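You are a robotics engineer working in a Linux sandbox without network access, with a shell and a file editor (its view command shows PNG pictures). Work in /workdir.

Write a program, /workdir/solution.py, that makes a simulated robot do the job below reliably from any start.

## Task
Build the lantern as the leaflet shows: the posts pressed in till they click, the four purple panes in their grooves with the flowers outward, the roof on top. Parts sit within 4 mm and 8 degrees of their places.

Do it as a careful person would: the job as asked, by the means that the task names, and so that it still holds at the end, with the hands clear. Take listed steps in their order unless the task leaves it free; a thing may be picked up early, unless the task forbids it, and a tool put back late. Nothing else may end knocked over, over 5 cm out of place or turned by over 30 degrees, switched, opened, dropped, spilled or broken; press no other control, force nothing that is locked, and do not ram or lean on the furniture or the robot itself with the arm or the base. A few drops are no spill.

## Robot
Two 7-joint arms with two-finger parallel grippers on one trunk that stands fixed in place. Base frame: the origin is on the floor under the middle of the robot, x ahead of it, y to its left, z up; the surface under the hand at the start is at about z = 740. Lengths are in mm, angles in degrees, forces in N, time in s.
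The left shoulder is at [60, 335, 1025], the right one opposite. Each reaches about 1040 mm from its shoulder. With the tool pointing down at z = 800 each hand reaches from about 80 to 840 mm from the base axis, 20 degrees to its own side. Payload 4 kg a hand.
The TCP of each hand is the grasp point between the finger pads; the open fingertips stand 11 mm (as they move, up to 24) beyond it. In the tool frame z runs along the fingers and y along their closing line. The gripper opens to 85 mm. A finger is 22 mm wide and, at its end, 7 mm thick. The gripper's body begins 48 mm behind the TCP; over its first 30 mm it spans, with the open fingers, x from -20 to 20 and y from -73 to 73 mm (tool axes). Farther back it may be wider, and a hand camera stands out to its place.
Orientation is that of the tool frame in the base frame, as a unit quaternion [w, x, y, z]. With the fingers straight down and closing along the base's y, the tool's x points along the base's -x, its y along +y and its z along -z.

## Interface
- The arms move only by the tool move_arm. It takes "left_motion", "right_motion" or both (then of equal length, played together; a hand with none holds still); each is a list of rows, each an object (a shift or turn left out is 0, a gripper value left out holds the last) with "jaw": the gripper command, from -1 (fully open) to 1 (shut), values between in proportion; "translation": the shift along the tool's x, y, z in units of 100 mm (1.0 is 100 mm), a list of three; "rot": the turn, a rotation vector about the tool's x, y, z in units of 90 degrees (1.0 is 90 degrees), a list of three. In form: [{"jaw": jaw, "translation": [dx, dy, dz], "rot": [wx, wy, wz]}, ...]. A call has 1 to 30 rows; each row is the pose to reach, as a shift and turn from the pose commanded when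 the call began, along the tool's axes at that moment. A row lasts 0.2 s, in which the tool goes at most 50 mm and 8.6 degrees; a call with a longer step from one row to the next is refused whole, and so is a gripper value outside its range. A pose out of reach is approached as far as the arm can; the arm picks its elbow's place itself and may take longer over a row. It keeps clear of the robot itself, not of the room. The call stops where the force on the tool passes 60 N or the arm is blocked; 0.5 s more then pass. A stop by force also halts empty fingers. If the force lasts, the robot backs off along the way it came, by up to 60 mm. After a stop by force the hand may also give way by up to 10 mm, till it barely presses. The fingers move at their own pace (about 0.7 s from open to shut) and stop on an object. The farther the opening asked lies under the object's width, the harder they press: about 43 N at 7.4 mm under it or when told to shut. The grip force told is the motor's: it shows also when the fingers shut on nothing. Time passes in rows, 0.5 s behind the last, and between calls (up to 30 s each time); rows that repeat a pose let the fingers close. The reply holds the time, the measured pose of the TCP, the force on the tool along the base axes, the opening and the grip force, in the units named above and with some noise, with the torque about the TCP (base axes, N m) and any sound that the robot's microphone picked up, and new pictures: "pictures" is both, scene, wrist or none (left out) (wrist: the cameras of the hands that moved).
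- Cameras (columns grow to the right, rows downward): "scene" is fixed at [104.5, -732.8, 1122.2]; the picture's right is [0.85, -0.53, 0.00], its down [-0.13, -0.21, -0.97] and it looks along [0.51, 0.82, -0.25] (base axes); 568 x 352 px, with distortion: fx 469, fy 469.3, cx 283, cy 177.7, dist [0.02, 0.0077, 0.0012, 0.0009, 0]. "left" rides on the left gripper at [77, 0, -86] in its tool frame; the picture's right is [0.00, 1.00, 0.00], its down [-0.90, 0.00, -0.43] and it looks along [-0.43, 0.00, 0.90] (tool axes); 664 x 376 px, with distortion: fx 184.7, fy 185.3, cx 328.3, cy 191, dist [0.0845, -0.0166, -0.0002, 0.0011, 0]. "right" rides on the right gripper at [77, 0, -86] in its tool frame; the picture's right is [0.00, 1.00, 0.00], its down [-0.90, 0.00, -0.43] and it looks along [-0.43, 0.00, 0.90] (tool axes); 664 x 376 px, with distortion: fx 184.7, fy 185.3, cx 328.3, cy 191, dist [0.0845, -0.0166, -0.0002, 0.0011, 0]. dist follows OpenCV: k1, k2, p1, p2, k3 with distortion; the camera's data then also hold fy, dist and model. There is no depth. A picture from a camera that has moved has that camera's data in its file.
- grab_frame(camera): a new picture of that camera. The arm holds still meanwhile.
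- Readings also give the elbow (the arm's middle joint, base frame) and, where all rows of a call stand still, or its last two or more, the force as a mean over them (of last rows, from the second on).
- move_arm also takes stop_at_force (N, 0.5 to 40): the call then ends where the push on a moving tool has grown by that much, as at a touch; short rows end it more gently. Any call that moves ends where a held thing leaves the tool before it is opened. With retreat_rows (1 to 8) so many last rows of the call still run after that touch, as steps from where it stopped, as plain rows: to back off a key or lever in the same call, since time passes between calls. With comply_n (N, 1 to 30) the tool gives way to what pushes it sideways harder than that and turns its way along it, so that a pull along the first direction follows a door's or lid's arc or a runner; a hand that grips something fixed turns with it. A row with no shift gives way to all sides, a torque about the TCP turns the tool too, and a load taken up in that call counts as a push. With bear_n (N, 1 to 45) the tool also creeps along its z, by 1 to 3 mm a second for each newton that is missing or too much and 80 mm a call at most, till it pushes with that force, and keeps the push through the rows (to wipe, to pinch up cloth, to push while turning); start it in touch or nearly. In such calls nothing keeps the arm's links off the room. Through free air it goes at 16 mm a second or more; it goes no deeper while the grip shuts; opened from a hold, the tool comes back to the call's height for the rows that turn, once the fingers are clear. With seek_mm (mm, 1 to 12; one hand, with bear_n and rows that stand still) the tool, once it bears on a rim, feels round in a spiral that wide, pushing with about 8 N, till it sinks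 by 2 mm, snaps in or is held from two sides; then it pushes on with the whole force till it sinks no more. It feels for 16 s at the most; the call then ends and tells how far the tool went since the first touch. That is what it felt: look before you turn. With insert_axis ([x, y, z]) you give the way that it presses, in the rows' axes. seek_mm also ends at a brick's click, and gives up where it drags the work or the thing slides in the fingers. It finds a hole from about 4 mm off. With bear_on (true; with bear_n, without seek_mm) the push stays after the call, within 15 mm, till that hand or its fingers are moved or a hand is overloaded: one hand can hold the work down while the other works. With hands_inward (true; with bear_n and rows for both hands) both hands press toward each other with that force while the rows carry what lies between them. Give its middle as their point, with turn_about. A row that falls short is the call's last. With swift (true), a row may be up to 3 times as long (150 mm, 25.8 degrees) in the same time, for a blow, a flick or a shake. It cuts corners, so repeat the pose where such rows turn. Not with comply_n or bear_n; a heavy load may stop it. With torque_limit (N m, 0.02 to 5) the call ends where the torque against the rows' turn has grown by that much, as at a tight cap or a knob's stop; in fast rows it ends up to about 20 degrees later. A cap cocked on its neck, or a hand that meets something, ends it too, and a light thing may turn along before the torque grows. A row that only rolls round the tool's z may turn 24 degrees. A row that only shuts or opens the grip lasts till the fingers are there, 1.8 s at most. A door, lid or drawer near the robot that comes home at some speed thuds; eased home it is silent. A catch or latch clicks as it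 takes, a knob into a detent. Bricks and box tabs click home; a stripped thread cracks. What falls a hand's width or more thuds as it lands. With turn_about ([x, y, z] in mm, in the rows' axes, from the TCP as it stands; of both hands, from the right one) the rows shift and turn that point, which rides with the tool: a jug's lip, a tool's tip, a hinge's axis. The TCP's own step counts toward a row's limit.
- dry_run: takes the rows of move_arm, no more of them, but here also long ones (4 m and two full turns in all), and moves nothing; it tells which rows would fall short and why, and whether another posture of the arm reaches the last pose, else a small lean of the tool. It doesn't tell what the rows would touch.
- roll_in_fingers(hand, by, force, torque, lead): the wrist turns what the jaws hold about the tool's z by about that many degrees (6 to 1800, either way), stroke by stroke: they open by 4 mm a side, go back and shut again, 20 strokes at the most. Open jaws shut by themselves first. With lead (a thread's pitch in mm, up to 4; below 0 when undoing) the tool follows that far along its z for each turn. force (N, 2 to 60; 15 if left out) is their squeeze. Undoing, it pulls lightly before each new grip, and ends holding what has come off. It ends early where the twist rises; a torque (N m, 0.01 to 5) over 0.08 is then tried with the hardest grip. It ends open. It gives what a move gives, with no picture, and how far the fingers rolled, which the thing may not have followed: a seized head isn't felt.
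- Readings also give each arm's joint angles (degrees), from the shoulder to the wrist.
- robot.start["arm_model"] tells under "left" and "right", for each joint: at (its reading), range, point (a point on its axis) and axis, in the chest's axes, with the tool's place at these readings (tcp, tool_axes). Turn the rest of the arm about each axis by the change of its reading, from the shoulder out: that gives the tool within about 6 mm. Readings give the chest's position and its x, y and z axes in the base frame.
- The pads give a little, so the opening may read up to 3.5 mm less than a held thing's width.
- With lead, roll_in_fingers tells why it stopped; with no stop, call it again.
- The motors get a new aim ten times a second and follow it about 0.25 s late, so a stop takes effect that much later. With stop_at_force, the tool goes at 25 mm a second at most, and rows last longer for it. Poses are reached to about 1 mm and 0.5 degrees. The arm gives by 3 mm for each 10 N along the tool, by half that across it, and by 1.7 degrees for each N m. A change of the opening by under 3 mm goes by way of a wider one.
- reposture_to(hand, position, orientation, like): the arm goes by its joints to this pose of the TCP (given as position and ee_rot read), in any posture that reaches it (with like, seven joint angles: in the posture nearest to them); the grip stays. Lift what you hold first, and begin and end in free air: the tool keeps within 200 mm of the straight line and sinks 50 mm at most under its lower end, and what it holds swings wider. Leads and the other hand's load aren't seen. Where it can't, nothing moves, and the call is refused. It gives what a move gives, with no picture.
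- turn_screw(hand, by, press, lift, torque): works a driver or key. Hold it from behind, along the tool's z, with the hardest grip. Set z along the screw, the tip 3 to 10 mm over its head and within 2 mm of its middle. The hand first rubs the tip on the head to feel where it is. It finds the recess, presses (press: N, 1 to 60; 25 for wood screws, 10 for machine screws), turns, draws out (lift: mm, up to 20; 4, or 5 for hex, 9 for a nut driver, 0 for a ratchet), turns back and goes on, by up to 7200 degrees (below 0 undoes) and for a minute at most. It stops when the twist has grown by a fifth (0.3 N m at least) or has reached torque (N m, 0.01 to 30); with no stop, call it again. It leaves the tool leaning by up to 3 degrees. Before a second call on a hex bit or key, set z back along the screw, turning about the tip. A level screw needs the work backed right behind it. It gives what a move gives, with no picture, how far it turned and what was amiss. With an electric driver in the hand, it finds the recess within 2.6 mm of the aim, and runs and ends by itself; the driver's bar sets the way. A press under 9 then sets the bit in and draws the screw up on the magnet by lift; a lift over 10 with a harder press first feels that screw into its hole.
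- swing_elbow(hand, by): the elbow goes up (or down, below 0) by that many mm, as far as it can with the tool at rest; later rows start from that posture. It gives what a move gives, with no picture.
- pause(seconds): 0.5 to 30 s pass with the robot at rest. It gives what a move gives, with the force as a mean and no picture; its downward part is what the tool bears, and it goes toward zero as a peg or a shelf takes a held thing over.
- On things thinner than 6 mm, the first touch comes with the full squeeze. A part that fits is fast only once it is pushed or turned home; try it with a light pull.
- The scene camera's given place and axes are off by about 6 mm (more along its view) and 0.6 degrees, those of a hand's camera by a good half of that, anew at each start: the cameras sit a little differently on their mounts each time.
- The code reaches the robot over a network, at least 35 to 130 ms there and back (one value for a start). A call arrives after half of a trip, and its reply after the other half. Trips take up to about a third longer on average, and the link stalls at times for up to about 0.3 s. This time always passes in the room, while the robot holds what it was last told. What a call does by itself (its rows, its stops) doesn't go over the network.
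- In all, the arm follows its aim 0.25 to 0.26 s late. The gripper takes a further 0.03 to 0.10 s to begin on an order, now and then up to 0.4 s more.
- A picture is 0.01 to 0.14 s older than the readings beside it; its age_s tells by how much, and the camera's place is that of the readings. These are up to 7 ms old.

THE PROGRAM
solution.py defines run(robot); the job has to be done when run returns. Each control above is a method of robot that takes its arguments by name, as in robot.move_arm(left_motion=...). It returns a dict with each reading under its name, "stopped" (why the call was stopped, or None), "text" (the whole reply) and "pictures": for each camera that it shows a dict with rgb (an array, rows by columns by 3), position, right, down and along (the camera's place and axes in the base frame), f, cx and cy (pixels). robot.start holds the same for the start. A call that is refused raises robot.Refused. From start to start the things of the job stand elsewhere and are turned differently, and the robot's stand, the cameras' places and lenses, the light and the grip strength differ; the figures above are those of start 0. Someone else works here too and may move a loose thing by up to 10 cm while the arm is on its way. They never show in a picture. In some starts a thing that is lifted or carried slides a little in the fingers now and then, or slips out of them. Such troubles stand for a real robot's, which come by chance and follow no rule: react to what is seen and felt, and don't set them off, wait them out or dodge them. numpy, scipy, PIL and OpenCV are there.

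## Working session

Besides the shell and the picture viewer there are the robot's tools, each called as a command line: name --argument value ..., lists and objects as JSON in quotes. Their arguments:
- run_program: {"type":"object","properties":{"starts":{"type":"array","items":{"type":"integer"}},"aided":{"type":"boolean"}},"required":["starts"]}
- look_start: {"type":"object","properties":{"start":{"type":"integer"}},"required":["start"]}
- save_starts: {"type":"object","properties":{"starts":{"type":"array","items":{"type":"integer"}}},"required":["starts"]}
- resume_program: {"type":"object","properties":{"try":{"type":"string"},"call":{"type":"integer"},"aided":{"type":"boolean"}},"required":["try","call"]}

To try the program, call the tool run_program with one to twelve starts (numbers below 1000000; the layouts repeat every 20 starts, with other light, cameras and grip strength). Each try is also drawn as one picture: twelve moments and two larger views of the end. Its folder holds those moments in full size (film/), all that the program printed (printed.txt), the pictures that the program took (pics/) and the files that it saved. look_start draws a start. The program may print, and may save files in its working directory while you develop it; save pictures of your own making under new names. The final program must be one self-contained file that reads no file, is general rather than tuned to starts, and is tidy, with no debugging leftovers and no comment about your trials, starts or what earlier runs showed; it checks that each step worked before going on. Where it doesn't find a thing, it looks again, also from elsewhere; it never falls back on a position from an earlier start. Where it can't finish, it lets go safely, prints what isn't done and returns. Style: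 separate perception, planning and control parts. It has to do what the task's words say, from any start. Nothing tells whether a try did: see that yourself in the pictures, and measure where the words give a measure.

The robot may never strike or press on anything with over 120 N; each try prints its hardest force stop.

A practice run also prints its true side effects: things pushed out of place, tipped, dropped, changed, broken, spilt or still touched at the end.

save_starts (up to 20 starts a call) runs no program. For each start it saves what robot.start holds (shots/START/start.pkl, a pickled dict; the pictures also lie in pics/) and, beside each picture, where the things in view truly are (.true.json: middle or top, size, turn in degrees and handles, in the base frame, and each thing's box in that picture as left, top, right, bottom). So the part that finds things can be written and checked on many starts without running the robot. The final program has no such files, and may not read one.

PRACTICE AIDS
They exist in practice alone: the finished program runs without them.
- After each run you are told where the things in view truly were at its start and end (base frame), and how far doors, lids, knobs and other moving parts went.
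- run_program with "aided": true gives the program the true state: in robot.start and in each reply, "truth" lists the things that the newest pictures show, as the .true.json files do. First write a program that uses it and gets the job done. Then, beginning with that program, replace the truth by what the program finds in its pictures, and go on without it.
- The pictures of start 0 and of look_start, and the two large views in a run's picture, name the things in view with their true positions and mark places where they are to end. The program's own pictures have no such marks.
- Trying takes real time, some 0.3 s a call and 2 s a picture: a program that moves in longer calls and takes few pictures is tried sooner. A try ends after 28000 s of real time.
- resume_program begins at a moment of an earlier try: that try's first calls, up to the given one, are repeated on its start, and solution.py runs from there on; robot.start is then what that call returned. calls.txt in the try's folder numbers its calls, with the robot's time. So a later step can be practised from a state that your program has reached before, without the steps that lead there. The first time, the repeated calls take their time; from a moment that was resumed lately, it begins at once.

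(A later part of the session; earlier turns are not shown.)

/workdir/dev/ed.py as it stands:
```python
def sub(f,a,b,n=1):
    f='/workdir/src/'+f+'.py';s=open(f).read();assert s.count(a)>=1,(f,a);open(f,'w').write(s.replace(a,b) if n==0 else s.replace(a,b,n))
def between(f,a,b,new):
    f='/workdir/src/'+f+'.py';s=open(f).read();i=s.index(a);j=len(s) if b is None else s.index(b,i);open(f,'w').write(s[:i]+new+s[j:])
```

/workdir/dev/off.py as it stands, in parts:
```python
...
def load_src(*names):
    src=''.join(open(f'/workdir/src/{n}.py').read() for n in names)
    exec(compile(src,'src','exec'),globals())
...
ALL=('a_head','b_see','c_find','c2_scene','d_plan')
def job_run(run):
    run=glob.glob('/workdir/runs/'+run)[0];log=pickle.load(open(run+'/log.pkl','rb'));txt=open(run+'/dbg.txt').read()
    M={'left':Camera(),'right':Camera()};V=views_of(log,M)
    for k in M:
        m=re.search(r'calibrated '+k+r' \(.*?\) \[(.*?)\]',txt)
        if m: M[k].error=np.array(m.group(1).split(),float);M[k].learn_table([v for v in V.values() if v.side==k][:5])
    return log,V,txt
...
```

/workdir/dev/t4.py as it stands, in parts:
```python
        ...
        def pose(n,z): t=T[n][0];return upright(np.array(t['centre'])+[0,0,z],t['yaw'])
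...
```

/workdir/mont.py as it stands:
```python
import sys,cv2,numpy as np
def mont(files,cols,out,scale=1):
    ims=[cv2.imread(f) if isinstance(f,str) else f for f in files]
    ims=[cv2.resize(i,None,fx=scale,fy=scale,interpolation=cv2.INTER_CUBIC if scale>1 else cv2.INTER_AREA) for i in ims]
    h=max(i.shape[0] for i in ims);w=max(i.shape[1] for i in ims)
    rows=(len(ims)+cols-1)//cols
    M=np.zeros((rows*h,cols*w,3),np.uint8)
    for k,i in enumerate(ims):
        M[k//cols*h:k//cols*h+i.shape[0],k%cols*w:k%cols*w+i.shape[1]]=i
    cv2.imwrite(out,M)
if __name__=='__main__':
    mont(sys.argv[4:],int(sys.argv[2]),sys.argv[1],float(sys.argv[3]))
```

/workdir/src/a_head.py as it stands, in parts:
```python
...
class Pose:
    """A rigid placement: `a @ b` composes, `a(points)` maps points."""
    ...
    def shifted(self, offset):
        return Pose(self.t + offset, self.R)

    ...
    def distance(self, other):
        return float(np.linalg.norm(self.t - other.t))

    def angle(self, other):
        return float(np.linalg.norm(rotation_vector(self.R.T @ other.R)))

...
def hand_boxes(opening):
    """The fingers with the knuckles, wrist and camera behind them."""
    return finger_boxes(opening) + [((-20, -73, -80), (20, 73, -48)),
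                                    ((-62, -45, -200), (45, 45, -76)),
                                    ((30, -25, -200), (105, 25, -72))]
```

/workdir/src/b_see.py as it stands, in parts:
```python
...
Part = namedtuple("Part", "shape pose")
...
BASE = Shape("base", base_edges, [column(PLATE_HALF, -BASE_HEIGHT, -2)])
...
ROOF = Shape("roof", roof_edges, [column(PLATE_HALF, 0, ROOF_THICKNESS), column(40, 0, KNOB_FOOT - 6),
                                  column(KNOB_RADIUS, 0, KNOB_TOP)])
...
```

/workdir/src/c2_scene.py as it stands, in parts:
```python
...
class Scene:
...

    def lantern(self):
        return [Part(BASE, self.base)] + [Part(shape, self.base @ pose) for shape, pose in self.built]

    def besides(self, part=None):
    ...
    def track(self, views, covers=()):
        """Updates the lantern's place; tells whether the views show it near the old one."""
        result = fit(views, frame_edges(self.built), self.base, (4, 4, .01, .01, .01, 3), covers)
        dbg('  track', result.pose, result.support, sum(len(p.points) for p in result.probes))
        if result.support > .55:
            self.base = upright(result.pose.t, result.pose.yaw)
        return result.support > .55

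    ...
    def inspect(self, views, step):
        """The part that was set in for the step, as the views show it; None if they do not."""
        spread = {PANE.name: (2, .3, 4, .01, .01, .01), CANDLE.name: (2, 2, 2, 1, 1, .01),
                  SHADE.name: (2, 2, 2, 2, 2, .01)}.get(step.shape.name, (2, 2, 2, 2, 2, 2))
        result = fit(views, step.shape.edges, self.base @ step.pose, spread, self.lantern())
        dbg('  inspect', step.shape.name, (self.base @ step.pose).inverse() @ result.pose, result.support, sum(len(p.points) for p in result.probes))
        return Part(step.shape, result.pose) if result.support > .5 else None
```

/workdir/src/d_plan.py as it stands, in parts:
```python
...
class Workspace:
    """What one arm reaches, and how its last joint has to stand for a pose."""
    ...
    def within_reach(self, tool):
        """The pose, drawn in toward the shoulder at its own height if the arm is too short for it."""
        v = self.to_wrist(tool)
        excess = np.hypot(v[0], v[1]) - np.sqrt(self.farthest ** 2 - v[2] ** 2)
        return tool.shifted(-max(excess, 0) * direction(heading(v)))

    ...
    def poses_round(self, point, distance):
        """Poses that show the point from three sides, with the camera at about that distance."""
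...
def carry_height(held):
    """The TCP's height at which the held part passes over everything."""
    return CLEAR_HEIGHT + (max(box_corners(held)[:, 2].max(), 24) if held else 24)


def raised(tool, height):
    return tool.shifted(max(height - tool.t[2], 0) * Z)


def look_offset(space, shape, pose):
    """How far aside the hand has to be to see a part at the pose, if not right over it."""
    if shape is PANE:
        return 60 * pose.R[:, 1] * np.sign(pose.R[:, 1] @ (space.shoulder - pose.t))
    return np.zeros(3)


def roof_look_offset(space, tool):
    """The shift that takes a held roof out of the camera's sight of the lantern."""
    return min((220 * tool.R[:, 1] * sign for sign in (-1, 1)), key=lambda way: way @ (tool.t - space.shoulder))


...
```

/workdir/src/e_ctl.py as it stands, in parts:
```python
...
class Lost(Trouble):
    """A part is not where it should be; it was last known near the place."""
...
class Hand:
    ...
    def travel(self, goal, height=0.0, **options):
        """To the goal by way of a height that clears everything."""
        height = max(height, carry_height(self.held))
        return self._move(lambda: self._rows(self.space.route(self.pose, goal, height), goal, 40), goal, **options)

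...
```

```bash
cd /workdir; cat src/f_job.py; cat dev/off.py dev/wrap.py dev/build.py dev/job4.py
```

```text
# =============================================================================
# The job
# =============================================================================

class Job:
    """Builds the lantern part by part; one arm works while the other is parked."""

    ATTEMPTS = 6

    def __init__(self, robot):
        self.hands = {side: Hand(robot, side) for side in ("left", "right")}
        self.spaces = {side: hand.space for side, hand in self.hands.items()}
        self.scene = Scene()
        self.hand = None
        self.picked_from = None
        self.to_do = [POST] * 4 + [CANDLE, SHADE] + [PANE] * 4 + [ROOF]

    def use(self, side):
        if self.hand is not self.hands[side] or self.hand.is_wound_up():
            self.park()
            self.hand = self.hands[side]
            self.hand.take_posture(self.hand.space.park_pose())
        return self.hand

    def park(self):
        if self.hand:
            self.hand.travel(self.hand.space.park_pose(), 1000)
            self.hand = None

    def carrier(self):
        return next((hand for hand in self.hands.values() if hand.held), None)

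    def free_sides(self, point):
        """The sides whose hands are empty, the nearer to the point first."""
        return sorted((side for side, hand in self.hands.items() if not hand.held),
                      key=lambda side: np.linalg.norm(point - self.spaces[side].shoulder))

    # ---- Looking

    def look_from(self, side, poses):
        hand = self.use(side)
        return [hand.travel(pose, picture=True) for pose in poses]

    def sweeps(self, point):
        """Ever more sets of views to search in: round the point first, then of the whole table."""
        point, sides = np.array([*point[:2], TABLE_Z]), self.free_sides(point)
        yield self.look_from(sides[0], self.spaces[sides[0]].poses_round(point, 350))
        for attempt, side in itertools.product(range(2), sides):
            yield self.look_from(side, self.spaces[side].survey_poses(attempt))

    def get_bearings(self, side):
        """Surveys one arm's side, calibrates its camera on the base and notes the parts there."""
        hand, scene = self.use(side), self.scene
        for attempt in range(4):
            views = self.look_from(side, hand.space.survey_poses(attempt))
            hand.camera.learn_table(views)
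            if (scene.base is None or attempt) and not scene.find_base(views):
                continue
            close = [hand.go(pose, picture=True) for pose in hand.space.poses_round(scene.base.t, 225)]
            base, supports = calibrate(views + close, scene.base)
            dbg('calibrated', side, base, hand.camera.error, np.array(supports))
            if len(supports) and min(supports[-len(close):]) > .55:
                scene.base = upright([*base.t[:2], TABLE_Z + BASE_HEIGHT], base.yaw)
                for shape in (POST, CANDLE, SHADE, PANE, ROOF):
                    if HANDLING[shape.name].side == side:
                        scene.take_stock(views, shape, self.to_do.count(shape))
                return views + close
            hand.camera.error = np.zeros(6)
        raise Trouble("the base was not found")

    def search(self, shape, point):
        """Looks for a part whose place is not known, beginning near the point."""
        if not any(self.scene.add_stray(views, shape) for views in self.sweeps(point)):
            raise Trouble(f"a {shape.name} was not found")

    def confirm(self, part, views):
        seen = self.scene.confirm(part, views)
        if seen is None:
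            raise Lost(f"the {part.shape.name} is not where it was", part.pose.t)
        return seen

    def lantern_stayed(self, view):
        """Whether the view shows the lantern about where it was; if not, it is looked for."""
        hand, scene = self.hand, self.scene
        if scene.track([view], [Part(hand.held.shape, view.tool @ hand.held.pose)] if hand.held else []):
            return True
        if not any(scene.find_base(views) for views in self.sweeps(scene.base.t)):
            raise Trouble("the lantern was not found again")
        self.use(hand.side)
        return False

    # ---- Fetching

    def bring_base_near(self, views):
        """Slides the base by its ring if the arms would not reach all its places."""
        scene, clutter = self.scene, cluttered_places(views, self.scene.base)
        for _ in range(3):
            dbg('margin', reach_margin(self.spaces, scene.base))
            if reach_margin(self.spaces, scene.base) > 0:
                return
            shift = plan_slide(self.spaces, scene.base, clutter, scene.loose)
            dbg('slide', shift)
            if not shift.any():
                return
            hand = self.use(self.free_sides(scene.base.t)[0])
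            yaw = heading(scene.base.t - hand.space.shoulder) + 80 * hand.space.sign
            in_ring = lambda height: tool_pose(scene.base.t + (fingertip(0) + height) * Z, yaw)
            if not self.lantern_stayed(hand.travel(in_ring(70), opening=0, picture=True)):
                continue
            hand.creep(in_ring(8))
            if hand.feel(-14 * Z, 3, 1.2) and hand.pose.t[2] < in_ring(RING_HEIGHT / 2).t[2]:
                hand.go(hand.pose.shifted(1.0 * Z))
                start = hand.pose.t
                hand.feel(shift + 7 * unit(shift), 15, 5)
                dbg(' dragged', hand.pose.t - start, hand.force)
                hand.go(hand.pose.shifted(-3 * unit(shift)))
                scene.base = scene.base.shifted((hand.pose.t - start) * (1, 1, 0) - 4 * unit(shift))
            self.lantern_stayed(hand.rise(90, picture=True))

    def approach(self, part, place):
        """Brings a hand close to the part, looking on the way; gives the part as seen and the grip on it."""
        side, grip = plan_pick(self.spaces, part, place, self.scene.besides(part))
        hand = self.use(side)
        over = lambda tool: hand.space.within_reach(raised(tool, carry_height(None)))
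        lookout = over((part.pose @ before(grip, part.shape)).shifted(look_offset(hand.space, *part)))
        views = [hand.travel(lookout, opening=HANDLING[part.shape.name].opening, picture=True)]
        part = self.confirm(part, views)
        for _ in range(3):
            _, grip = plan_pick({side: hand.space}, part, place, self.scene.besides(part))
            ready = part.pose @ before(grip, part.shape)
            hand.travel(over(ready))
            views.append(hand.creep(ready, picture=True))
            if part.shape is not PANE:
                part = self.confirm(part, views)
            if (part.pose @ grip).angle(ready) < 20:
                return part, grip
        raise Trouble(f"the views do not agree on how the {part.shape.name} lies")

    def pick(self, step):
        """Picks up a part for the step."""
        scene, place = self.scene, self.scene.base @ step.pose
        if not scene.loose_of(step.shape):
            self.search(step.shape, place.t)
        parts = scene.loose_of(step.shape)
        part = next((p for p in parts if has_room(self.spaces, p, place, scene.besides(p))), parts[0])
        part, grip = self.approach(part, place)
        self.hand.take(part, grip)
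        scene.forget(part)
        self.picked_from = part.pose
        if not self.hand.held:
            raise Lost(f"the fingers missed the {part.shape.name}", part.pose.t)
        self.hand.go(self.hand.space.within_reach(self.hand.pose @ Pose(-25 * Z)), 10)

    def hand_over(self):
        """Passes a post that was picked up lying to the other hand, which takes it by its top."""
        giver, opening = self.hand, HANDLING[POST.name].opening
        taker = self.hands[self.free_sides(giver.pose.t)[0]]
        giver.travel(plan_offer(taker.space, giver.held), 1010)
        post = giver.pose @ giver.held.pose
        grip = plan_take(post)
        try:
            taker.take_posture(taker.space.park_pose())
            views = [taker.go(post @ grip @ Pose(-110 * Z), opening=opening, picture=True),
                     taker.creep(post @ before(grip, POST), picture=True)]
            seen = fit(views, POST.edges, post, (2, 2, 6, 2, 2, 2), [giver.fingers()])
            dbg('  offered', post.inverse() @ seen.pose, seen.support, pin_vote(views, seen.pose))
            if pin_vote(views, seen.pose) < 0:
                giver.held = Part(POST, giver.held.pose @ END_FOR_END)
            elif seen.support > .5:
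                taker.take(Part(POST, seen.pose), grip)
            if not taker.held:
                raise Trouble("the other hand did not get the post")
        except Trouble:
            self.withdraw(taker, opening)
            raise
        self.hand = taker
        self.withdraw(giver, opening)

    def withdraw(self, hand, opening):
        hand.set_opening(opening)
        hand.draw_back(70)
        hand.go(hand.space.park_pose())

    # ---- Setting in

    def line_up(self, step):
        """Brings the held part over its place; gives the tool's pose that seats it."""
        hand, scene = self.hand, self.scene
        for _ in range(3):
            place = step.pose @ plan_seat_turn(hand.space, hand.held, scene.base @ step.pose, scene.lantern())
            seat = lambda: scene.base @ place @ hand.held.pose.inverse()
            lookout = raised(seat(), carry_height(hand.held))
            if step.shape is ROOF:
                lookout = lookout.shifted(roof_look_offset(hand.space, lookout))
            view = hand.travel(hand.space.within_reach(lookout), picture=True)
            hand.held = measure_held(view, hand.held)
            if not self.lantern_stayed(view):
                continue
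            if step.shape is ROOF:
                hand.travel(hand.space.within_reach(raised(seat(), carry_height(hand.held))))
            view = hand.creep(seat().shifted(HANDLING[step.shape.name].hover * Z), picture=True)
            hand.held = measure_held(view, hand.held)
            if step.shape is ROOF or self.lantern_stayed(view):
                return seat()
        raise Trouble("the lantern does not stay in sight")

    def lower(self, shape, seat):
        """Lowers the held part by touch; tells whether it went home."""
        hand, handling = self.hand, HANDLING[shape.name]
        above_seat = lambda: hand.pose.t[2] - seat.t[2]
        hand.settle(seat.shifted(handling.hover * Z), .6, 4)
        hand.clicked = False
        touched = shape is PANE and hand.feel(-(above_seat() - 10) * Z, handling.force, 3.4)
        touched = touched or hand.feel(-(above_seat() + 8) * Z, handling.force, 1.4)
        dbg(' felt', touched, hand.pose.t - seat.t, hand.force)
        if shape is POST:
            for force in (12, 18):
                if not hand.clicked and above_seat() < 6:
                    hand.feel(-10 * Z, force, 1.3)
                    dbg(' pushed', hand.pose.t - seat.t, hand.force)
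            return hand.clicked
        return touched and above_seat() < (32 if shape is PANE else 3.5)

    def set_in(self, step):
        """Sets the held part in its place and lets go."""
        hand, handling = self.hand, HANDLING[step.shape.name]
        for dx, dy in ((0, 0), (0, 0), (1.5, 0), (-1.5, 0), (0, 1.5), (0, -1.5)):
            seat = self.line_up(step) @ Pose((dx, dy, 0))
            if self.lower(step.shape, seat):
                hand.set_opening(handling.opening)
                hand.rise(45, 12)
                return
            hand.rise(max(seat.t[2] + handling.hover - hand.pose.t[2], 5), 10)
        raise Trouble(f"the {step.shape.name} does not go in")

    def check(self, step):
        """Counts the part as built if the hand's camera shows it in its place."""
        hand, scene = self.hand, self.scene
        lookout = raised(hand.pose, carry_height(None) + 35 * (step.shape is ROOF))
        lookout = lookout.shifted(90 * (step.shape is PANE) * (scene.base @ step.pose).R[:, 1])
        for aside in (0, 50):
            view = hand.travel(hand.space.within_reach(lookout @ Pose(aside * X)), picture=True)
            if step.shape is not ROOF:
                scene.track([view], [Part(step.shape, scene.base @ step.pose)])
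            part, place = scene.inspect([view], step), scene.base @ step.pose
            if part is not None and part.pose.distance(place) < 3.5 and part.pose.angle(place) < 6:
                scene.built.append(step)
                return
        if part is None:
            raise Lost(f"the {step.shape.name} is not in its place", place.t)
        scene.loose.insert(0, part)
        raise Trouble(f"the {step.shape.name} is not seated")

    # ---- The whole

    def recover(self, shape, trouble):
        """Frees the working hand from where it got stuck, and looks for the part if that was lost."""
        if self.hand:
            if not self.hand.held:
                self.hand.set_opening(HANDLING[shape.name].opening)
            self.hand.draw_back(25)
        if isinstance(trouble, Lost):
            self.search(shape, trouble.place)

    def install(self, step):
        """Gets one part into the lantern, starting anew from wherever an attempt has left it."""
        trouble = None
        for _ in range(self.ATTEMPTS):
            try:
                if trouble:
                    self.recover(step.shape, trouble)
                if self.carrier():
                    self.use(self.carrier().side)
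                else:
                    self.pick(step)
                if is_crosswise(self.hand.held):
                    self.hand_over()
                self.set_in(step)
                self.check(step)
                self.to_do.remove(step.shape)
                return
            except Trouble as error:
                trouble = error
                dbg('TROUBLE', step.shape.name, trouble)
                print(f"Trouble with a {step.shape.name}: {trouble}.")
        raise trouble

    def build(self):
        for hand in self.hands.values():
            hand.take_posture(hand.space.park_pose())
        self.bring_base_near(self.get_bearings("left") + self.get_bearings("right"))
        for step in leaflet(self.scene.base, self.spaces):
            self.install(step)

    def finish(self):
        """Sets down what is still held, about where it came from, and takes the hands clear."""
        if self.carrier():
            hand = self.use(self.carrier().side)
            shape, goal = hand.held.shape, plan_put_back(hand.held, self.picked_from)
            hand.travel(hand.space.within_reach(raised(goal, carry_height(hand.held))))
            hand.feel(goal.t - hand.pose.t - 15 * Z, 3, 3)
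            hand.set_opening(HANDLING[shape.name].opening)
        self.park()


def run(robot):
    job = Job(robot)
    for stage in (job.build, job.finish):
        try:
            stage()
        except Trouble as trouble:
            print(f"Stopped: {trouble}.")
    if job.to_do:
        print(f"Not done; not yet in the lantern: {', '.join(shape.name for shape in job.to_do)}.")
    else:
        print("The lantern is built.")
import sys,pickle,glob,json,time
sys.path.insert(0,'/workdir')
from mont import mont
def load_src(*names):
    src=''.join(open(f'/workdir/src/{n}.py').read() for n in names)
    exec(compile(src,'src','exec'),globals())
def draw(view,fits,scale=2,crop=None):
    im=cv2.resize(view.rgb[...,::-1].astype(np.uint8),None,fx=scale,fy=scale,interpolation=cv2.INTER_CUBIC)
    pts=[]
    for f in fits:
        for p in f.probes:
            if p.view is view and len(p.points):
                off,fd=p.peaks();px=view.project(f.pose(p.points));pts.append(px)
                for q,o,g in zip(px,off,fd):
                    cv2.circle(im,tuple(int(v) for v in np.rint(((q+.5)*scale-.5)*8)),8,(0,255,0) if g and abs(o)<1 else (255,0,255),-1,cv2.LINE_AA,3)
    if crop and pts:
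        c=(np.vstack(pts).min(0)+np.vstack(pts).max(0))/2*scale
        im=cv2.getRectSubPix(im,(crop,crop),tuple(np.rint(c).astype(float)))
    return im
def P(p): return f'{np.round(p.t,1)} yaw {p.yaw:.1f} tilt {p.tilt:.1f}'
def load_log(run):
    return pickle.load(open(f'/workdir/runs/{run}/log.pkl','rb'))
def views_of(log,mounts):
    V={}
    for i,(m,kw,o) in enumerate(log):
        if i and isinstance(o,dict):
            for c,p in (o.get('pictures') or {}).items():
                if c in mounts:
                    p=dict(p,rgb=cv2.imdecode(p['rgb'],1))
                    v=View(p,np.array(o[c+'_position']),o[c+'_width'],mounts[c]);v.side=c;v.i=i;v.truth=o.get('truth');V[i]=v
    return V
def tr(log,name,i=0): return [t for t in log[i][2]['truth'] if name in t['name']]
def calibrated(run):
    log=load_log(run);e,t,y=pickle.load(open(f'/workdir/dev/cal_{run}.pkl','rb'))
    M={'left':Camera(),'right':Camera()}
    for k in M: M[k].error=e[k]
    return log,views_of(log,M),upright(t,y)
def overlay(view,model,pose,half=50,scale=5,covers=(),centre=None):
    p=Probe(view,model,pose,3,covers)
    c=np.rint(view.project(pose(centre)) if centre is not None else (p.pixels.min(0)+p.pixels.max(0))/2)
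    im=cv2.getRectSubPix(view.rgb[...,::-1].astype(np.uint8),(2*half+1,2*half+1),tuple(c))
    im=cv2.resize(im,None,fx=scale,fy=scale,interpolation=cv2.INTER_CUBIC)
    off,fd=p.peaks()
    for q,o,g in zip(p.pixels,off,fd):
        q=(q-c+half+.5)*scale-.5
        cv2.circle(im,tuple(int(v) for v in np.rint(q*8)),10,(0,255,0) if g and abs(o)<1 else (255,0,255),-1,cv2.LINE_AA,3)
    return im
import re,os
def survey_run(s):
    run=glob.glob(f'/workdir/runs/00[89]_start{s}')[0];log=pickle.load(open(run+'/log.pkl','rb'))
    M={'left':Camera(),'right':Camera()};V=views_of(log,M)
    txt=open(run+'/dbg.txt').read() if os.path.exists(run+'/dbg.txt') else open(run+'/printed.txt').read()
    E={k:np.array(re.search(r'\] '+k+r' \(.*?\) \[(.*?)\]',txt).group(1).split(),float) for k in M}
    T={}
    for m,kw,o in log:
        for t in o.get('truth') or []:
            if not any(np.linalg.norm(np.subtract(t['centre'],u['centre']))<5 for u in T.get(t['name'],[])): T.setdefault(t['name'],[]).append(t)
    return [v for v in V.values() if v.side=='left'],[v for v in V.values() if v.side=='right'],M,E,T
ALL=('a_head','b_see','c_find','c2_scene','d_plan')
def job_run(run):
    run=glob.glob('/workdir/runs/'+run)[0];log=pickle.load(open(run+'/log.pkl','rb'));txt=open(run+'/dbg.txt').read()
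    M={'left':Camera(),'right':Camera()};V=views_of(log,M)
    for k in M:
        m=re.search(r'calibrated '+k+r' \(.*?\) \[(.*?)\]',txt)
        if m: M[k].error=np.array(m.group(1).split(),float);M[k].learn_table([v for v in V.values() if v.side==k][:5])
    return log,V,txt
def calls(txt,pat): return [int(m.group(1)) for m in re.finditer(r'^\[(\d+) \d+\] +'+pat,txt,re.M)]

# ---- development wrapper
import time as _time, pickle as _pickle, traceback as _tb
np.set_printoptions(precision=2, suppress=True, linewidth=200)
class _Budget(BaseException): pass
class _Proxy:
    def __init__(s, robot, calls, secs):
        s._r = robot; s.start = robot.start; s.Refused = robot.Refused
        s.log = [('start', {}, s._strip(robot.start))]; s.n = 0; s.calls = calls; s.end = _time.time() + secs
    def _strip(s, o):
        o = dict(o)
        if o.get('pictures'):
            o['pictures'] = {c: {k: (cv2.imencode('.png', v)[1] if k == 'rgb' else v) for k, v in p.items()} for c, p in o['pictures'].items()}
        return o
    def __getattr__(s, name):
        f = getattr(s._r, name)
        def g(**kw):
            s.n += 1
            if s.n > s.calls or _time.time() > s.end: raise _Budget()
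            o = f(**kw); s.last = o
            s.log.append((name, kw, s._strip(o) if isinstance(o, dict) else o))
            if isinstance(o, dict) and ('heard' in o.get('text', '') or o.get('stopped')):
                dbg('  >>', *[l for l in o['text'].split('\n') if 'heard' in l], (o.get('stopped') or '').replace('the force on the tool changed by as much as was asked', 'TOUCH').split(';')[0])
            return o
        return g
PX = [None]; _F = open('dbg.txt', 'w')
def dbg(*a):
    p = PX[0]
    print('[%d %.0f]' % (p.n, getattr(p, 'last', p.start).get('time', 0)), *[('(%s y%.1f t%.1f)' % (np.round(x.t, 1), x.yaw, x.tilt) if isinstance(x, Pose) else round(float(x), 2) if isinstance(x, (float, np.floating)) else x) for x in a], file=_F, flush=True)
_run = run
def run(robot):
    p = PX[0] = _Proxy(robot, CALLS, SECS); t = _time.time()
    try: _run(p)
    except _Budget: print('BUDGET')
    except Exception: print(_tb.format_exc())
    _pickle.dump(p.log, open('log.pkl', 'wb'))
    dbg('calls', p.n, 'wall', round(_time.time() - t), 'cpu', round(_time.process_time()))
import sys,re
names=['a_head','b_see','c_find','c2_scene','d_plan','e_ctl','f_job']
s=''.join(open(f'/workdir/src/{n}.py').read() for n in names)
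if sys.argv[1:]==['final']:
    s=''.join(l for l in s.splitlines(True) if not l.lstrip().startswith('dbg('))
    assert 'dbg' not in s
else:
    s+='\nCALLS,SECS=900,2400\n'+''.join(open(f).read() for f in sys.argv[1:])+open('/workdir/dev/wrap.py').read()
compile(s,'solution.py','exec')
open('/workdir/solution.py','w').write(s);print(len(s.splitlines()),'lines')

_line_up=Job.line_up;_n=[0,set()]
def _dropping(self,step):
    k=len(self.scene.built);h=self.hand;sc=self.scene
    if k in (0,2) and k not in _n[1]:
        _n[1].add(k);rng=np.random.default_rng(int(PX[0].start['left_position'][0]*10)+k+SEED)
        seat=sc.base@step.pose@plan_seat_turn(h.space,h.held,sc.base@step.pose,sc.lantern())@h.held.pose.inverse()
        goal=h.space.within_reach(raised(seat,carry_height(h.held)))
        rows=h._rows(h.space.route(h.pose,goal,carry_height(h.held)),goal,40)
        n=rng.integers(len(rows)//2,len(rows));h.held=None
        inv=h.pose.inverse();R=[]
        for j,p in enumerate(rows[:min(n+3,30)]):
            s=inv@p;R.append({'translation':(s.t/100).tolist(),'rot':(rotation_vector(s.R)/90).tolist(),'jaw':1.0 if j<n else .45})
        h._note(h.robot.move_arm(**{h.side+'_motion':R}));dbg('DROP',h.pose)
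        raise Lost('dropped on purpose',h.pose.t)
    return _line_up(self,step)
Job.line_up=_dropping;SEED=1
_leaflet=leaflet
leaflet=lambda b,s:_leaflet(b,s)[:4] if sys._getframe(1).f_code.co_name=='build' else _leaflet(b,s)
import sys
```

```bash
cd /workdir; ls runs | tail -50; grep -h "inspect pane" runs/014_*/dbg.txt | head -70; cat dev/pics.py
```

```text
009_start36
009_start37
009_start38
009_start39
010_start40
010_start41
010_start42
010_start43
010_start44
010_start45
011_start46
011_start47
011_start48
011_start49
011_start50
011_start51
011_start52
011_start53
011_start54
011_start55
011_start56
011_start57
012_start0
012_start1
012_start12
012_start14
012_start3
012_start4
012_start6
012_start7
012_start8
012_start9
013_start0
013_start1
013_start4
013_start6
013_start7
013_start9
014_start45
014_start53
014_start55
014_start58
014_start59
014_start60
014_start61
014_start62
014_start63
014_start64
014_start65
014_start66
[130 364]   inspect pane ([ 1.7 -0.1 -1.9] y-0.0 t0.0) 0.93 83
[143 402]   inspect pane ([ 1.4 -0.1 -1.8] y-0.0 t0.0) 0.93 83
[156 436]   inspect pane ([ 0.8  0.2 -1.4] y-0.0 t0.0) 0.88 88
[169 470]   inspect pane ([ 0.9  0.  -1. ] y0.0 t0.0) 0.88 90
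[134 342]   inspect pane ([ 1.1  0.1 -0.1] y0.0 t0.0) 0.79 90
[148 379]   inspect pane ([ 1.2 -0.1 -1.4] y0.0 t0.0) 0.92 86
[163 415]   inspect pane ([ 1.1 -0.  -0.8] y-0.0 t0.0) 0.83 90
[177 452]   inspect pane ([ 1.4  0.1 -0.5] y0.0 t0.0) 0.8 90
[130 353]   inspect pane ([ 1.1  0.1 -0.8] y-0.0 t0.0) 0.84 88
[144 389]   inspect pane ([ 1.   0.1 -0.3] y0.0 t0.0) 0.74 90
[157 424]   inspect pane ([ 1.2  0.1 -0.2] y0.0 t0.0) 0.94 90
[171 459]   inspect pane ([ 0.5 -0.  -2.2] y0.0 t0.0) 0.95 81
[126 336]   inspect pane ([ 1.4  0.1 -2.1] y-0.0 t0.0) 0.52 60
[140 376]   inspect pane ([ 1.7  0.1 -2.2] y0.0 t0.0) 0.91 81
[154 410]   inspect pane ([ 0.8 -0.  -0.9] y-0.0 t0.0) 0.89 90
[168 445]   inspect pane ([ 1.1  0.2 -1.1] y-0.0 t0.0) 0.76 90
[120 334]   inspect pane ([ 1.   0.1 -0.3] y-0.0 t0.0) 0.69 86
[137 377]   inspect pane ([ 1.3 -0.2 -1.2] y0.0 t0.0) 0.93 88
[151 412]   inspect pane ([ 0.5  0.  -1.8] y0.0 t0.0) 0.87 83
[165 446]   inspect pane ([ 0.5  0.1 -1.5] y-0.0 t0.0) 0.75 84
[130 342]   inspect pane ([ 0.3  0.1 -2.7] y-0.0 t0.0) 0.41 46
[131 344]   inspect pane ([0. 0. 0.] y-0.0 t0.0) 0.0 14
[266 719]   inspect pane ([ 0.8  0.1 -3.1] y-0.0 t0.0) 0.43 49
[267 720]   inspect pane ([0. 0. 0.] y-0.0 t0.0) 0.0 3
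[137 361]   inspect pane ([ 1.1 -0.  -0.5] y-0.0 t0.0) 0.87 86
[152 402]   inspect pane ([ 1.1  0.1 -1. ] y-0.0 t0.0) 0.91 88
[166 437]   inspect pane ([ 1.1 -0.1 -0.6] y-0.0 t0.0) 0.89 88
[180 473]   inspect pane ([ 0.7 -0.1 -1.4] y0.0 t0.0) 0.92 86
[129 363]   inspect pane ([-0.1  0.1 -3.1] y0.0 t0.0) 0.46 52
[130 364]   inspect pane ([0. 0. 0.] y0.0 t0.0) 0.0 14
[157 450]   inspect pane ([ 0.5  0.2 -4.6] y-0.0 t0.0) 0.48 48
[158 451]   inspect pane ([ 0.3  0.1 -1.6] y-0.0 t0.0) 0.21 28
[196 570]   inspect pane ([ 0.7  0.2 -3.8] y-0.0 t0.0) 0.48 48
[197 572]   inspect pane ([ -1.1   0.4 -11.5] y0.0 t0.0) 0.07 44
[276 816]   inspect pane ([ 0.1  0.1 -3.3] y-0.0 t0.0) 0.46 52
[277 817]   inspect pane ([ 0.1 -0.  -0.2] y-0.0 t0.0) 0.21 28
[299 888]   inspect pane ([ 1.2  0.2 -4.5] y-0.0 t0.0) 0.52 52
[300 890]   inspect pane ([ 0.  -0.1  0. ] y-0.0 t0.0) 0.03 29
[139 358]   inspect pane ([ 0.8 -0.1 -0. ] y-0.0 t0.0) 0.98 88
[157 403]   inspect pane ([1.6 0.3 0. ] y-0.0 t0.0) 0.48 73
[158 405]   inspect pane ([ 0.2  0.  -0.5] y-0.0 t0.0) 0.14 22
[190 489]   inspect pane ([ 1.5  0.2 -0.2] y-0.0 t0.0) 0.57 74
[209 528]   inspect pane ([ 1.2  0.  -0.5] y-0.0 t0.0) 0.93 88
[223 562]   inspect pane ([ 0.7  0.  -1.6] y0.0 t0.0) 0.95 84
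[147 372]   inspect pane ([ 1.7 -0.1 -0.9] y-0.0 t0.0) 0.77 88
[164 410]   inspect pane ([ 0.9  0.  -0.4] y-0.0 t0.0) 0.73 90
[180 448]   inspect pane ([ 0.5  0.1 -1.4] y-0.0 t0.0) 0.75 85
[194 483]   inspect pane ([ 1.4 -0.  -0.5] y-0.0 t0.0) 0.97 90
[125 362]   inspect pane ([ 1.5  0.1 -0.8] y-0.0 t0.0) 0.86 80
[139 401]   inspect pane ([ 0.9 -0.1 -1.2] y0.0 t0.0) 0.93 83
[153 436]   inspect pane ([ 0.9  0.1 -1. ] y-0.0 t0.0) 0.9 90
[167 471]   inspect pane ([ 0.8  0.1 -1.4] y0.0 t0.0) 0.89 84
[124 344]   inspect pane ([ 0.7 -0.  -1. ] y0.0 t0.0) 0.87 82
[140 386]   inspect pane ([ 1.2 -0.1 -1.1] y0.0 t0.0) 0.96 80
[153 419]   inspect pane ([ 0.8 -0.1 -1.1] y-0.0 t0.0) 0.89 82
[167 453]   inspect pane ([ 0.9  0.  -1.2] y-0.0 t0.0) 0.8 82
import pickle,sys,cv2,numpy as np
sys.path.insert(0,'/workdir')
from mont import mont
# usage: run out cols scale idx...   (idx may be a:b)
log=pickle.load(open(sys.argv[1]+'/log.pkl','rb'))
ims=[]
idx=[]
for a in sys.argv[5:]:
    idx+=list(range(*map(int,a.split(':')))) if ':' in a else [int(a)]
for i in idx:
    o=log[i][2]
    if isinstance(o,dict):
      for c,p in (o.get('pictures') or {}).items():
        im=cv2.imdecode(p['rgb'],1)[...,::-1].copy()
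        cv2.putText(im,f'{i}{c[0]}',(4,16),0,.55,(0,0,255),2);ims.append(im)
mont(ims,int(sys.argv[3]),sys.argv[2],float(sys.argv[4]))
```

```bash
cd /workdir; python3 dev/pics.py runs/014_start60 v/a.png 2 1.0 127:133; grep -n -A14 "^\[12[0-9] " runs/014_start60/dbg.txt | tail -32
```

```text
77:[120 314] grip ([ 434.2 -230.2  856. ] y-97.9 t179.8) 1.2 [-0.28  0.06 -0.04]
78:[123 324]   track ([543.5  13.6 758. ] y41.0 t0.0) 0.83 592
79:[124 328]   track ([543.2  13.9 758. ] y41.1 t0.0) 0.79 550
80:[127 338]   >> stopped in row 12 (right hand): TOUCH
81:[127 338]  felt True [ 0.7  -0.13 -1.36] [ 0.3 -0.2  0.2]
82-[130 342]   track ([543.4  13.4 758. ] y41.1 t0.0) 0.86 573
83-[130 342]   inspect pane ([ 0.3  0.1 -2.7] y-0.0 t0.0) 0.41 46
84-[131 344]   track ([543.3  13.2 758. ] y41.1 t0.0) 0.88 521
85-[131 344]   inspect pane ([0. 0. 0.] y-0.0 t0.0) 0.0 14
86-[131 344] TROUBLE pane the pane is not in its place
87-[138 363] stray pane ([599.1  56.8 812. ] y131.0 t1.2)
88-[141 376]   confirm pane ([596.   53.7 812. ] y131.1 t0.5) 0.66 
89-[145 384] grip ([595.1  54.9 858. ] y131.2 t179.7) 1.1 [-0.2  -0.12  0.51]
90-[147 388]   track ([544.4  13.  758. ] y40.8 t0.0) 0.8 590
91-[148 391]   track ([544.3  13.1 758. ] y40.9 t0.0) 0.84 538
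92-[152 403]  felt False [-0.19  0.47 -5.65] [ 0.  -0.4  2.4]
93-[154 407]   track ([542.   15.2 758. ] y41.5 t0.0) 0.83 585
94-[155 411]   track ([542.2  15.4 758. ] y41.5 t0.0) 0.8 553
95-[159 423]  felt False [ 0.7   0.69 -5.75] [-0.8 -1.3  2.5]
```

View /workdir/v/a.png

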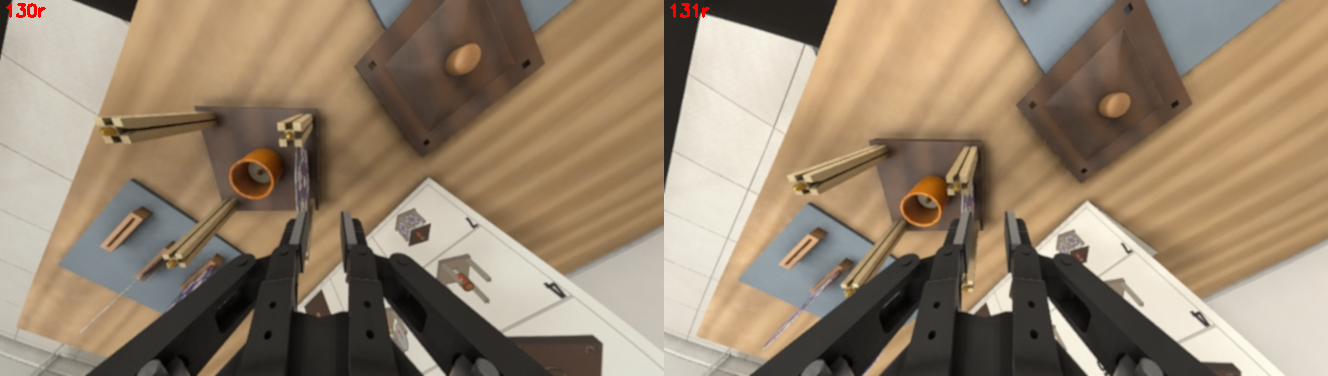

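```bash
cd /workdir/dev; cat ed.py; python3 - <<'E'
from ed import *
sub('c2_scene','PANE.name: (2, .3, 4, .01, .01, .01)','PANE.name: (2, 1, 4, 1, .01, 1)')
sub('d_plan','''def roof_look_offset(''','''def inspection_poses(space, tool, part):
    """Ever more searching sets of poses from which the hand that has set a part in can see it."""
    over = raised(tool, carry_height(None) + 35 * (part.shape is ROOF))
    aside = look_offset(space, *part)
    first = space.within_reach(over.shifted(1.6 * aside))
    second = space.within_reach(over.shifted(2.4 * aside) if aside.any() else over @ Pose(50 * X))
    return [first], [second], space.poses_round(part.pose.t, 290)


def roof_look_offset(''')
between('f_job','        lookout = raised(hand.pose, carry_height(None) + 35','        if part is None:\n            raise Lost(f"the {step.shape.name} is not in its place"','''        for poses in inspection_poses(hand.space, hand.pose, scene.placed(step)):
            views = [hand.travel(pose, picture=True) for pose in poses]
            if step.shape is not ROOF:
                scene.track(views, [scene.placed(step)])
            part, place = scene.inspect(views, step), scene.placed(step).pose
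            if part is not None and part.pose.distance(place) < 3.8 and part.pose.angle(place) < 7:
                scene.built.append(step)
                return
''')
sub('c2_scene','''    def lantern(self):
        return [Part(BASE, self.base)] + [Part(shape, self.base @ pose) for shape, pose in self.built]
''','''    def placed(self, step):
        return Part(step.shape, self.base @ step.pose)

    def lantern(self):
        return [Part(BASE, self.base)] + [self.placed(step) for step in self.built]
''')
E
sed -n '/def check/,/# ---- The whole/p' ../src/f_job.py
```

```text
def sub(f,a,b,n=1):
    f='/workdir/src/'+f+'.py';s=open(f).read();assert s.count(a)>=1,(f,a);open(f,'w').write(s.replace(a,b) if n==0 else s.replace(a,b,n))
def between(f,a,b,new):
    f='/workdir/src/'+f+'.py';s=open(f).read();i=s.index(a);j=len(s) if b is None else s.index(b,i);open(f,'w').write(s[:i]+new+s[j:])
    def check(self, step):
        """Counts the part as built if the hand's camera shows it in its place."""
        hand, scene = self.hand, self.scene
        for poses in inspection_poses(hand.space, hand.pose, scene.placed(step)):
            views = [hand.travel(pose, picture=True) for pose in poses]
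            if step.shape is not ROOF:
                scene.track(views, [scene.placed(step)])
            part, place = scene.inspect(views, step), scene.placed(step).pose
            if part is not None and part.pose.distance(place) < 3.8 and part.pose.angle(place) < 7:
                scene.built.append(step)
                return
        if part is None:
            raise Lost(f"the {step.shape.name} is not in its place", place.t)
        scene.loose.insert(0, part)
        raise Trouble(f"the {step.shape.name} is not seated")

    # ---- The whole
```

```bash
cd /workdir; cat > dev/t19.py <<'E'
import off
from off import *
load_src(*ALL)
from off import *
off.dbg=lambda*a:None
log,V,txt=job_run('014_start60')
st=log[0][2]
for side in ('left','right'):
    sp=Workspace(st,side)
    for p in ([540,10,758],[540,10,818],[540,10,881]):
        print(side,p,[ (np.round(q.t),round(min(q(np.array([c for b in hand_boxes(85) for c in itertools.product(*zip(*b))]))[:,2]))) for q in sp.poses_round(np.array(p,float),290)])
E
cd dev; timeout 100 python3 t19.py; cd ..; python3 dev/build.py
```

```text
left [540, 10, 758] [(array([490.,  51., 942.]), 914), (array([507.,  33., 949.]), 935), (array([481.,  42., 941.]), 914)]
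left [540, 10, 818] [(array([ 490.,   51., 1002.]), 974), (array([ 507.,   33., 1009.]), 995), (array([ 481.,   42., 1001.]), 974)]
left [540, 10, 881] [(array([ 490.,   51., 1065.]), 1037), (array([ 507.,   33., 1072.]), 1058), (array([ 481.,   42., 1064.]), 1037)]
right [540, 10, 758] [(array([491., -33., 942.]), 914), (array([508., -14., 949.]), 935), (array([482., -23., 941.]), 914)]
right [540, 10, 818] [(array([ 491.,  -33., 1002.]), 974), (array([ 508.,  -14., 1009.]), 995), (array([ 482.,  -23., 1001.]), 974)]
right [540, 10, 881] [(array([ 491.,  -33., 1065.]), 1037), (array([ 508.,  -14., 1072.]), 1058), (array([ 482.,  -23., 1064.]), 1037)]
1747 lines
```

```bash
cd /workdir; sed -i 's/space.poses_round(part.pose.t, 290)/space.poses_round(part.pose.t, 300)/' src/d_plan.py; python3 dev/build.py
```

```text
1747 lines
```

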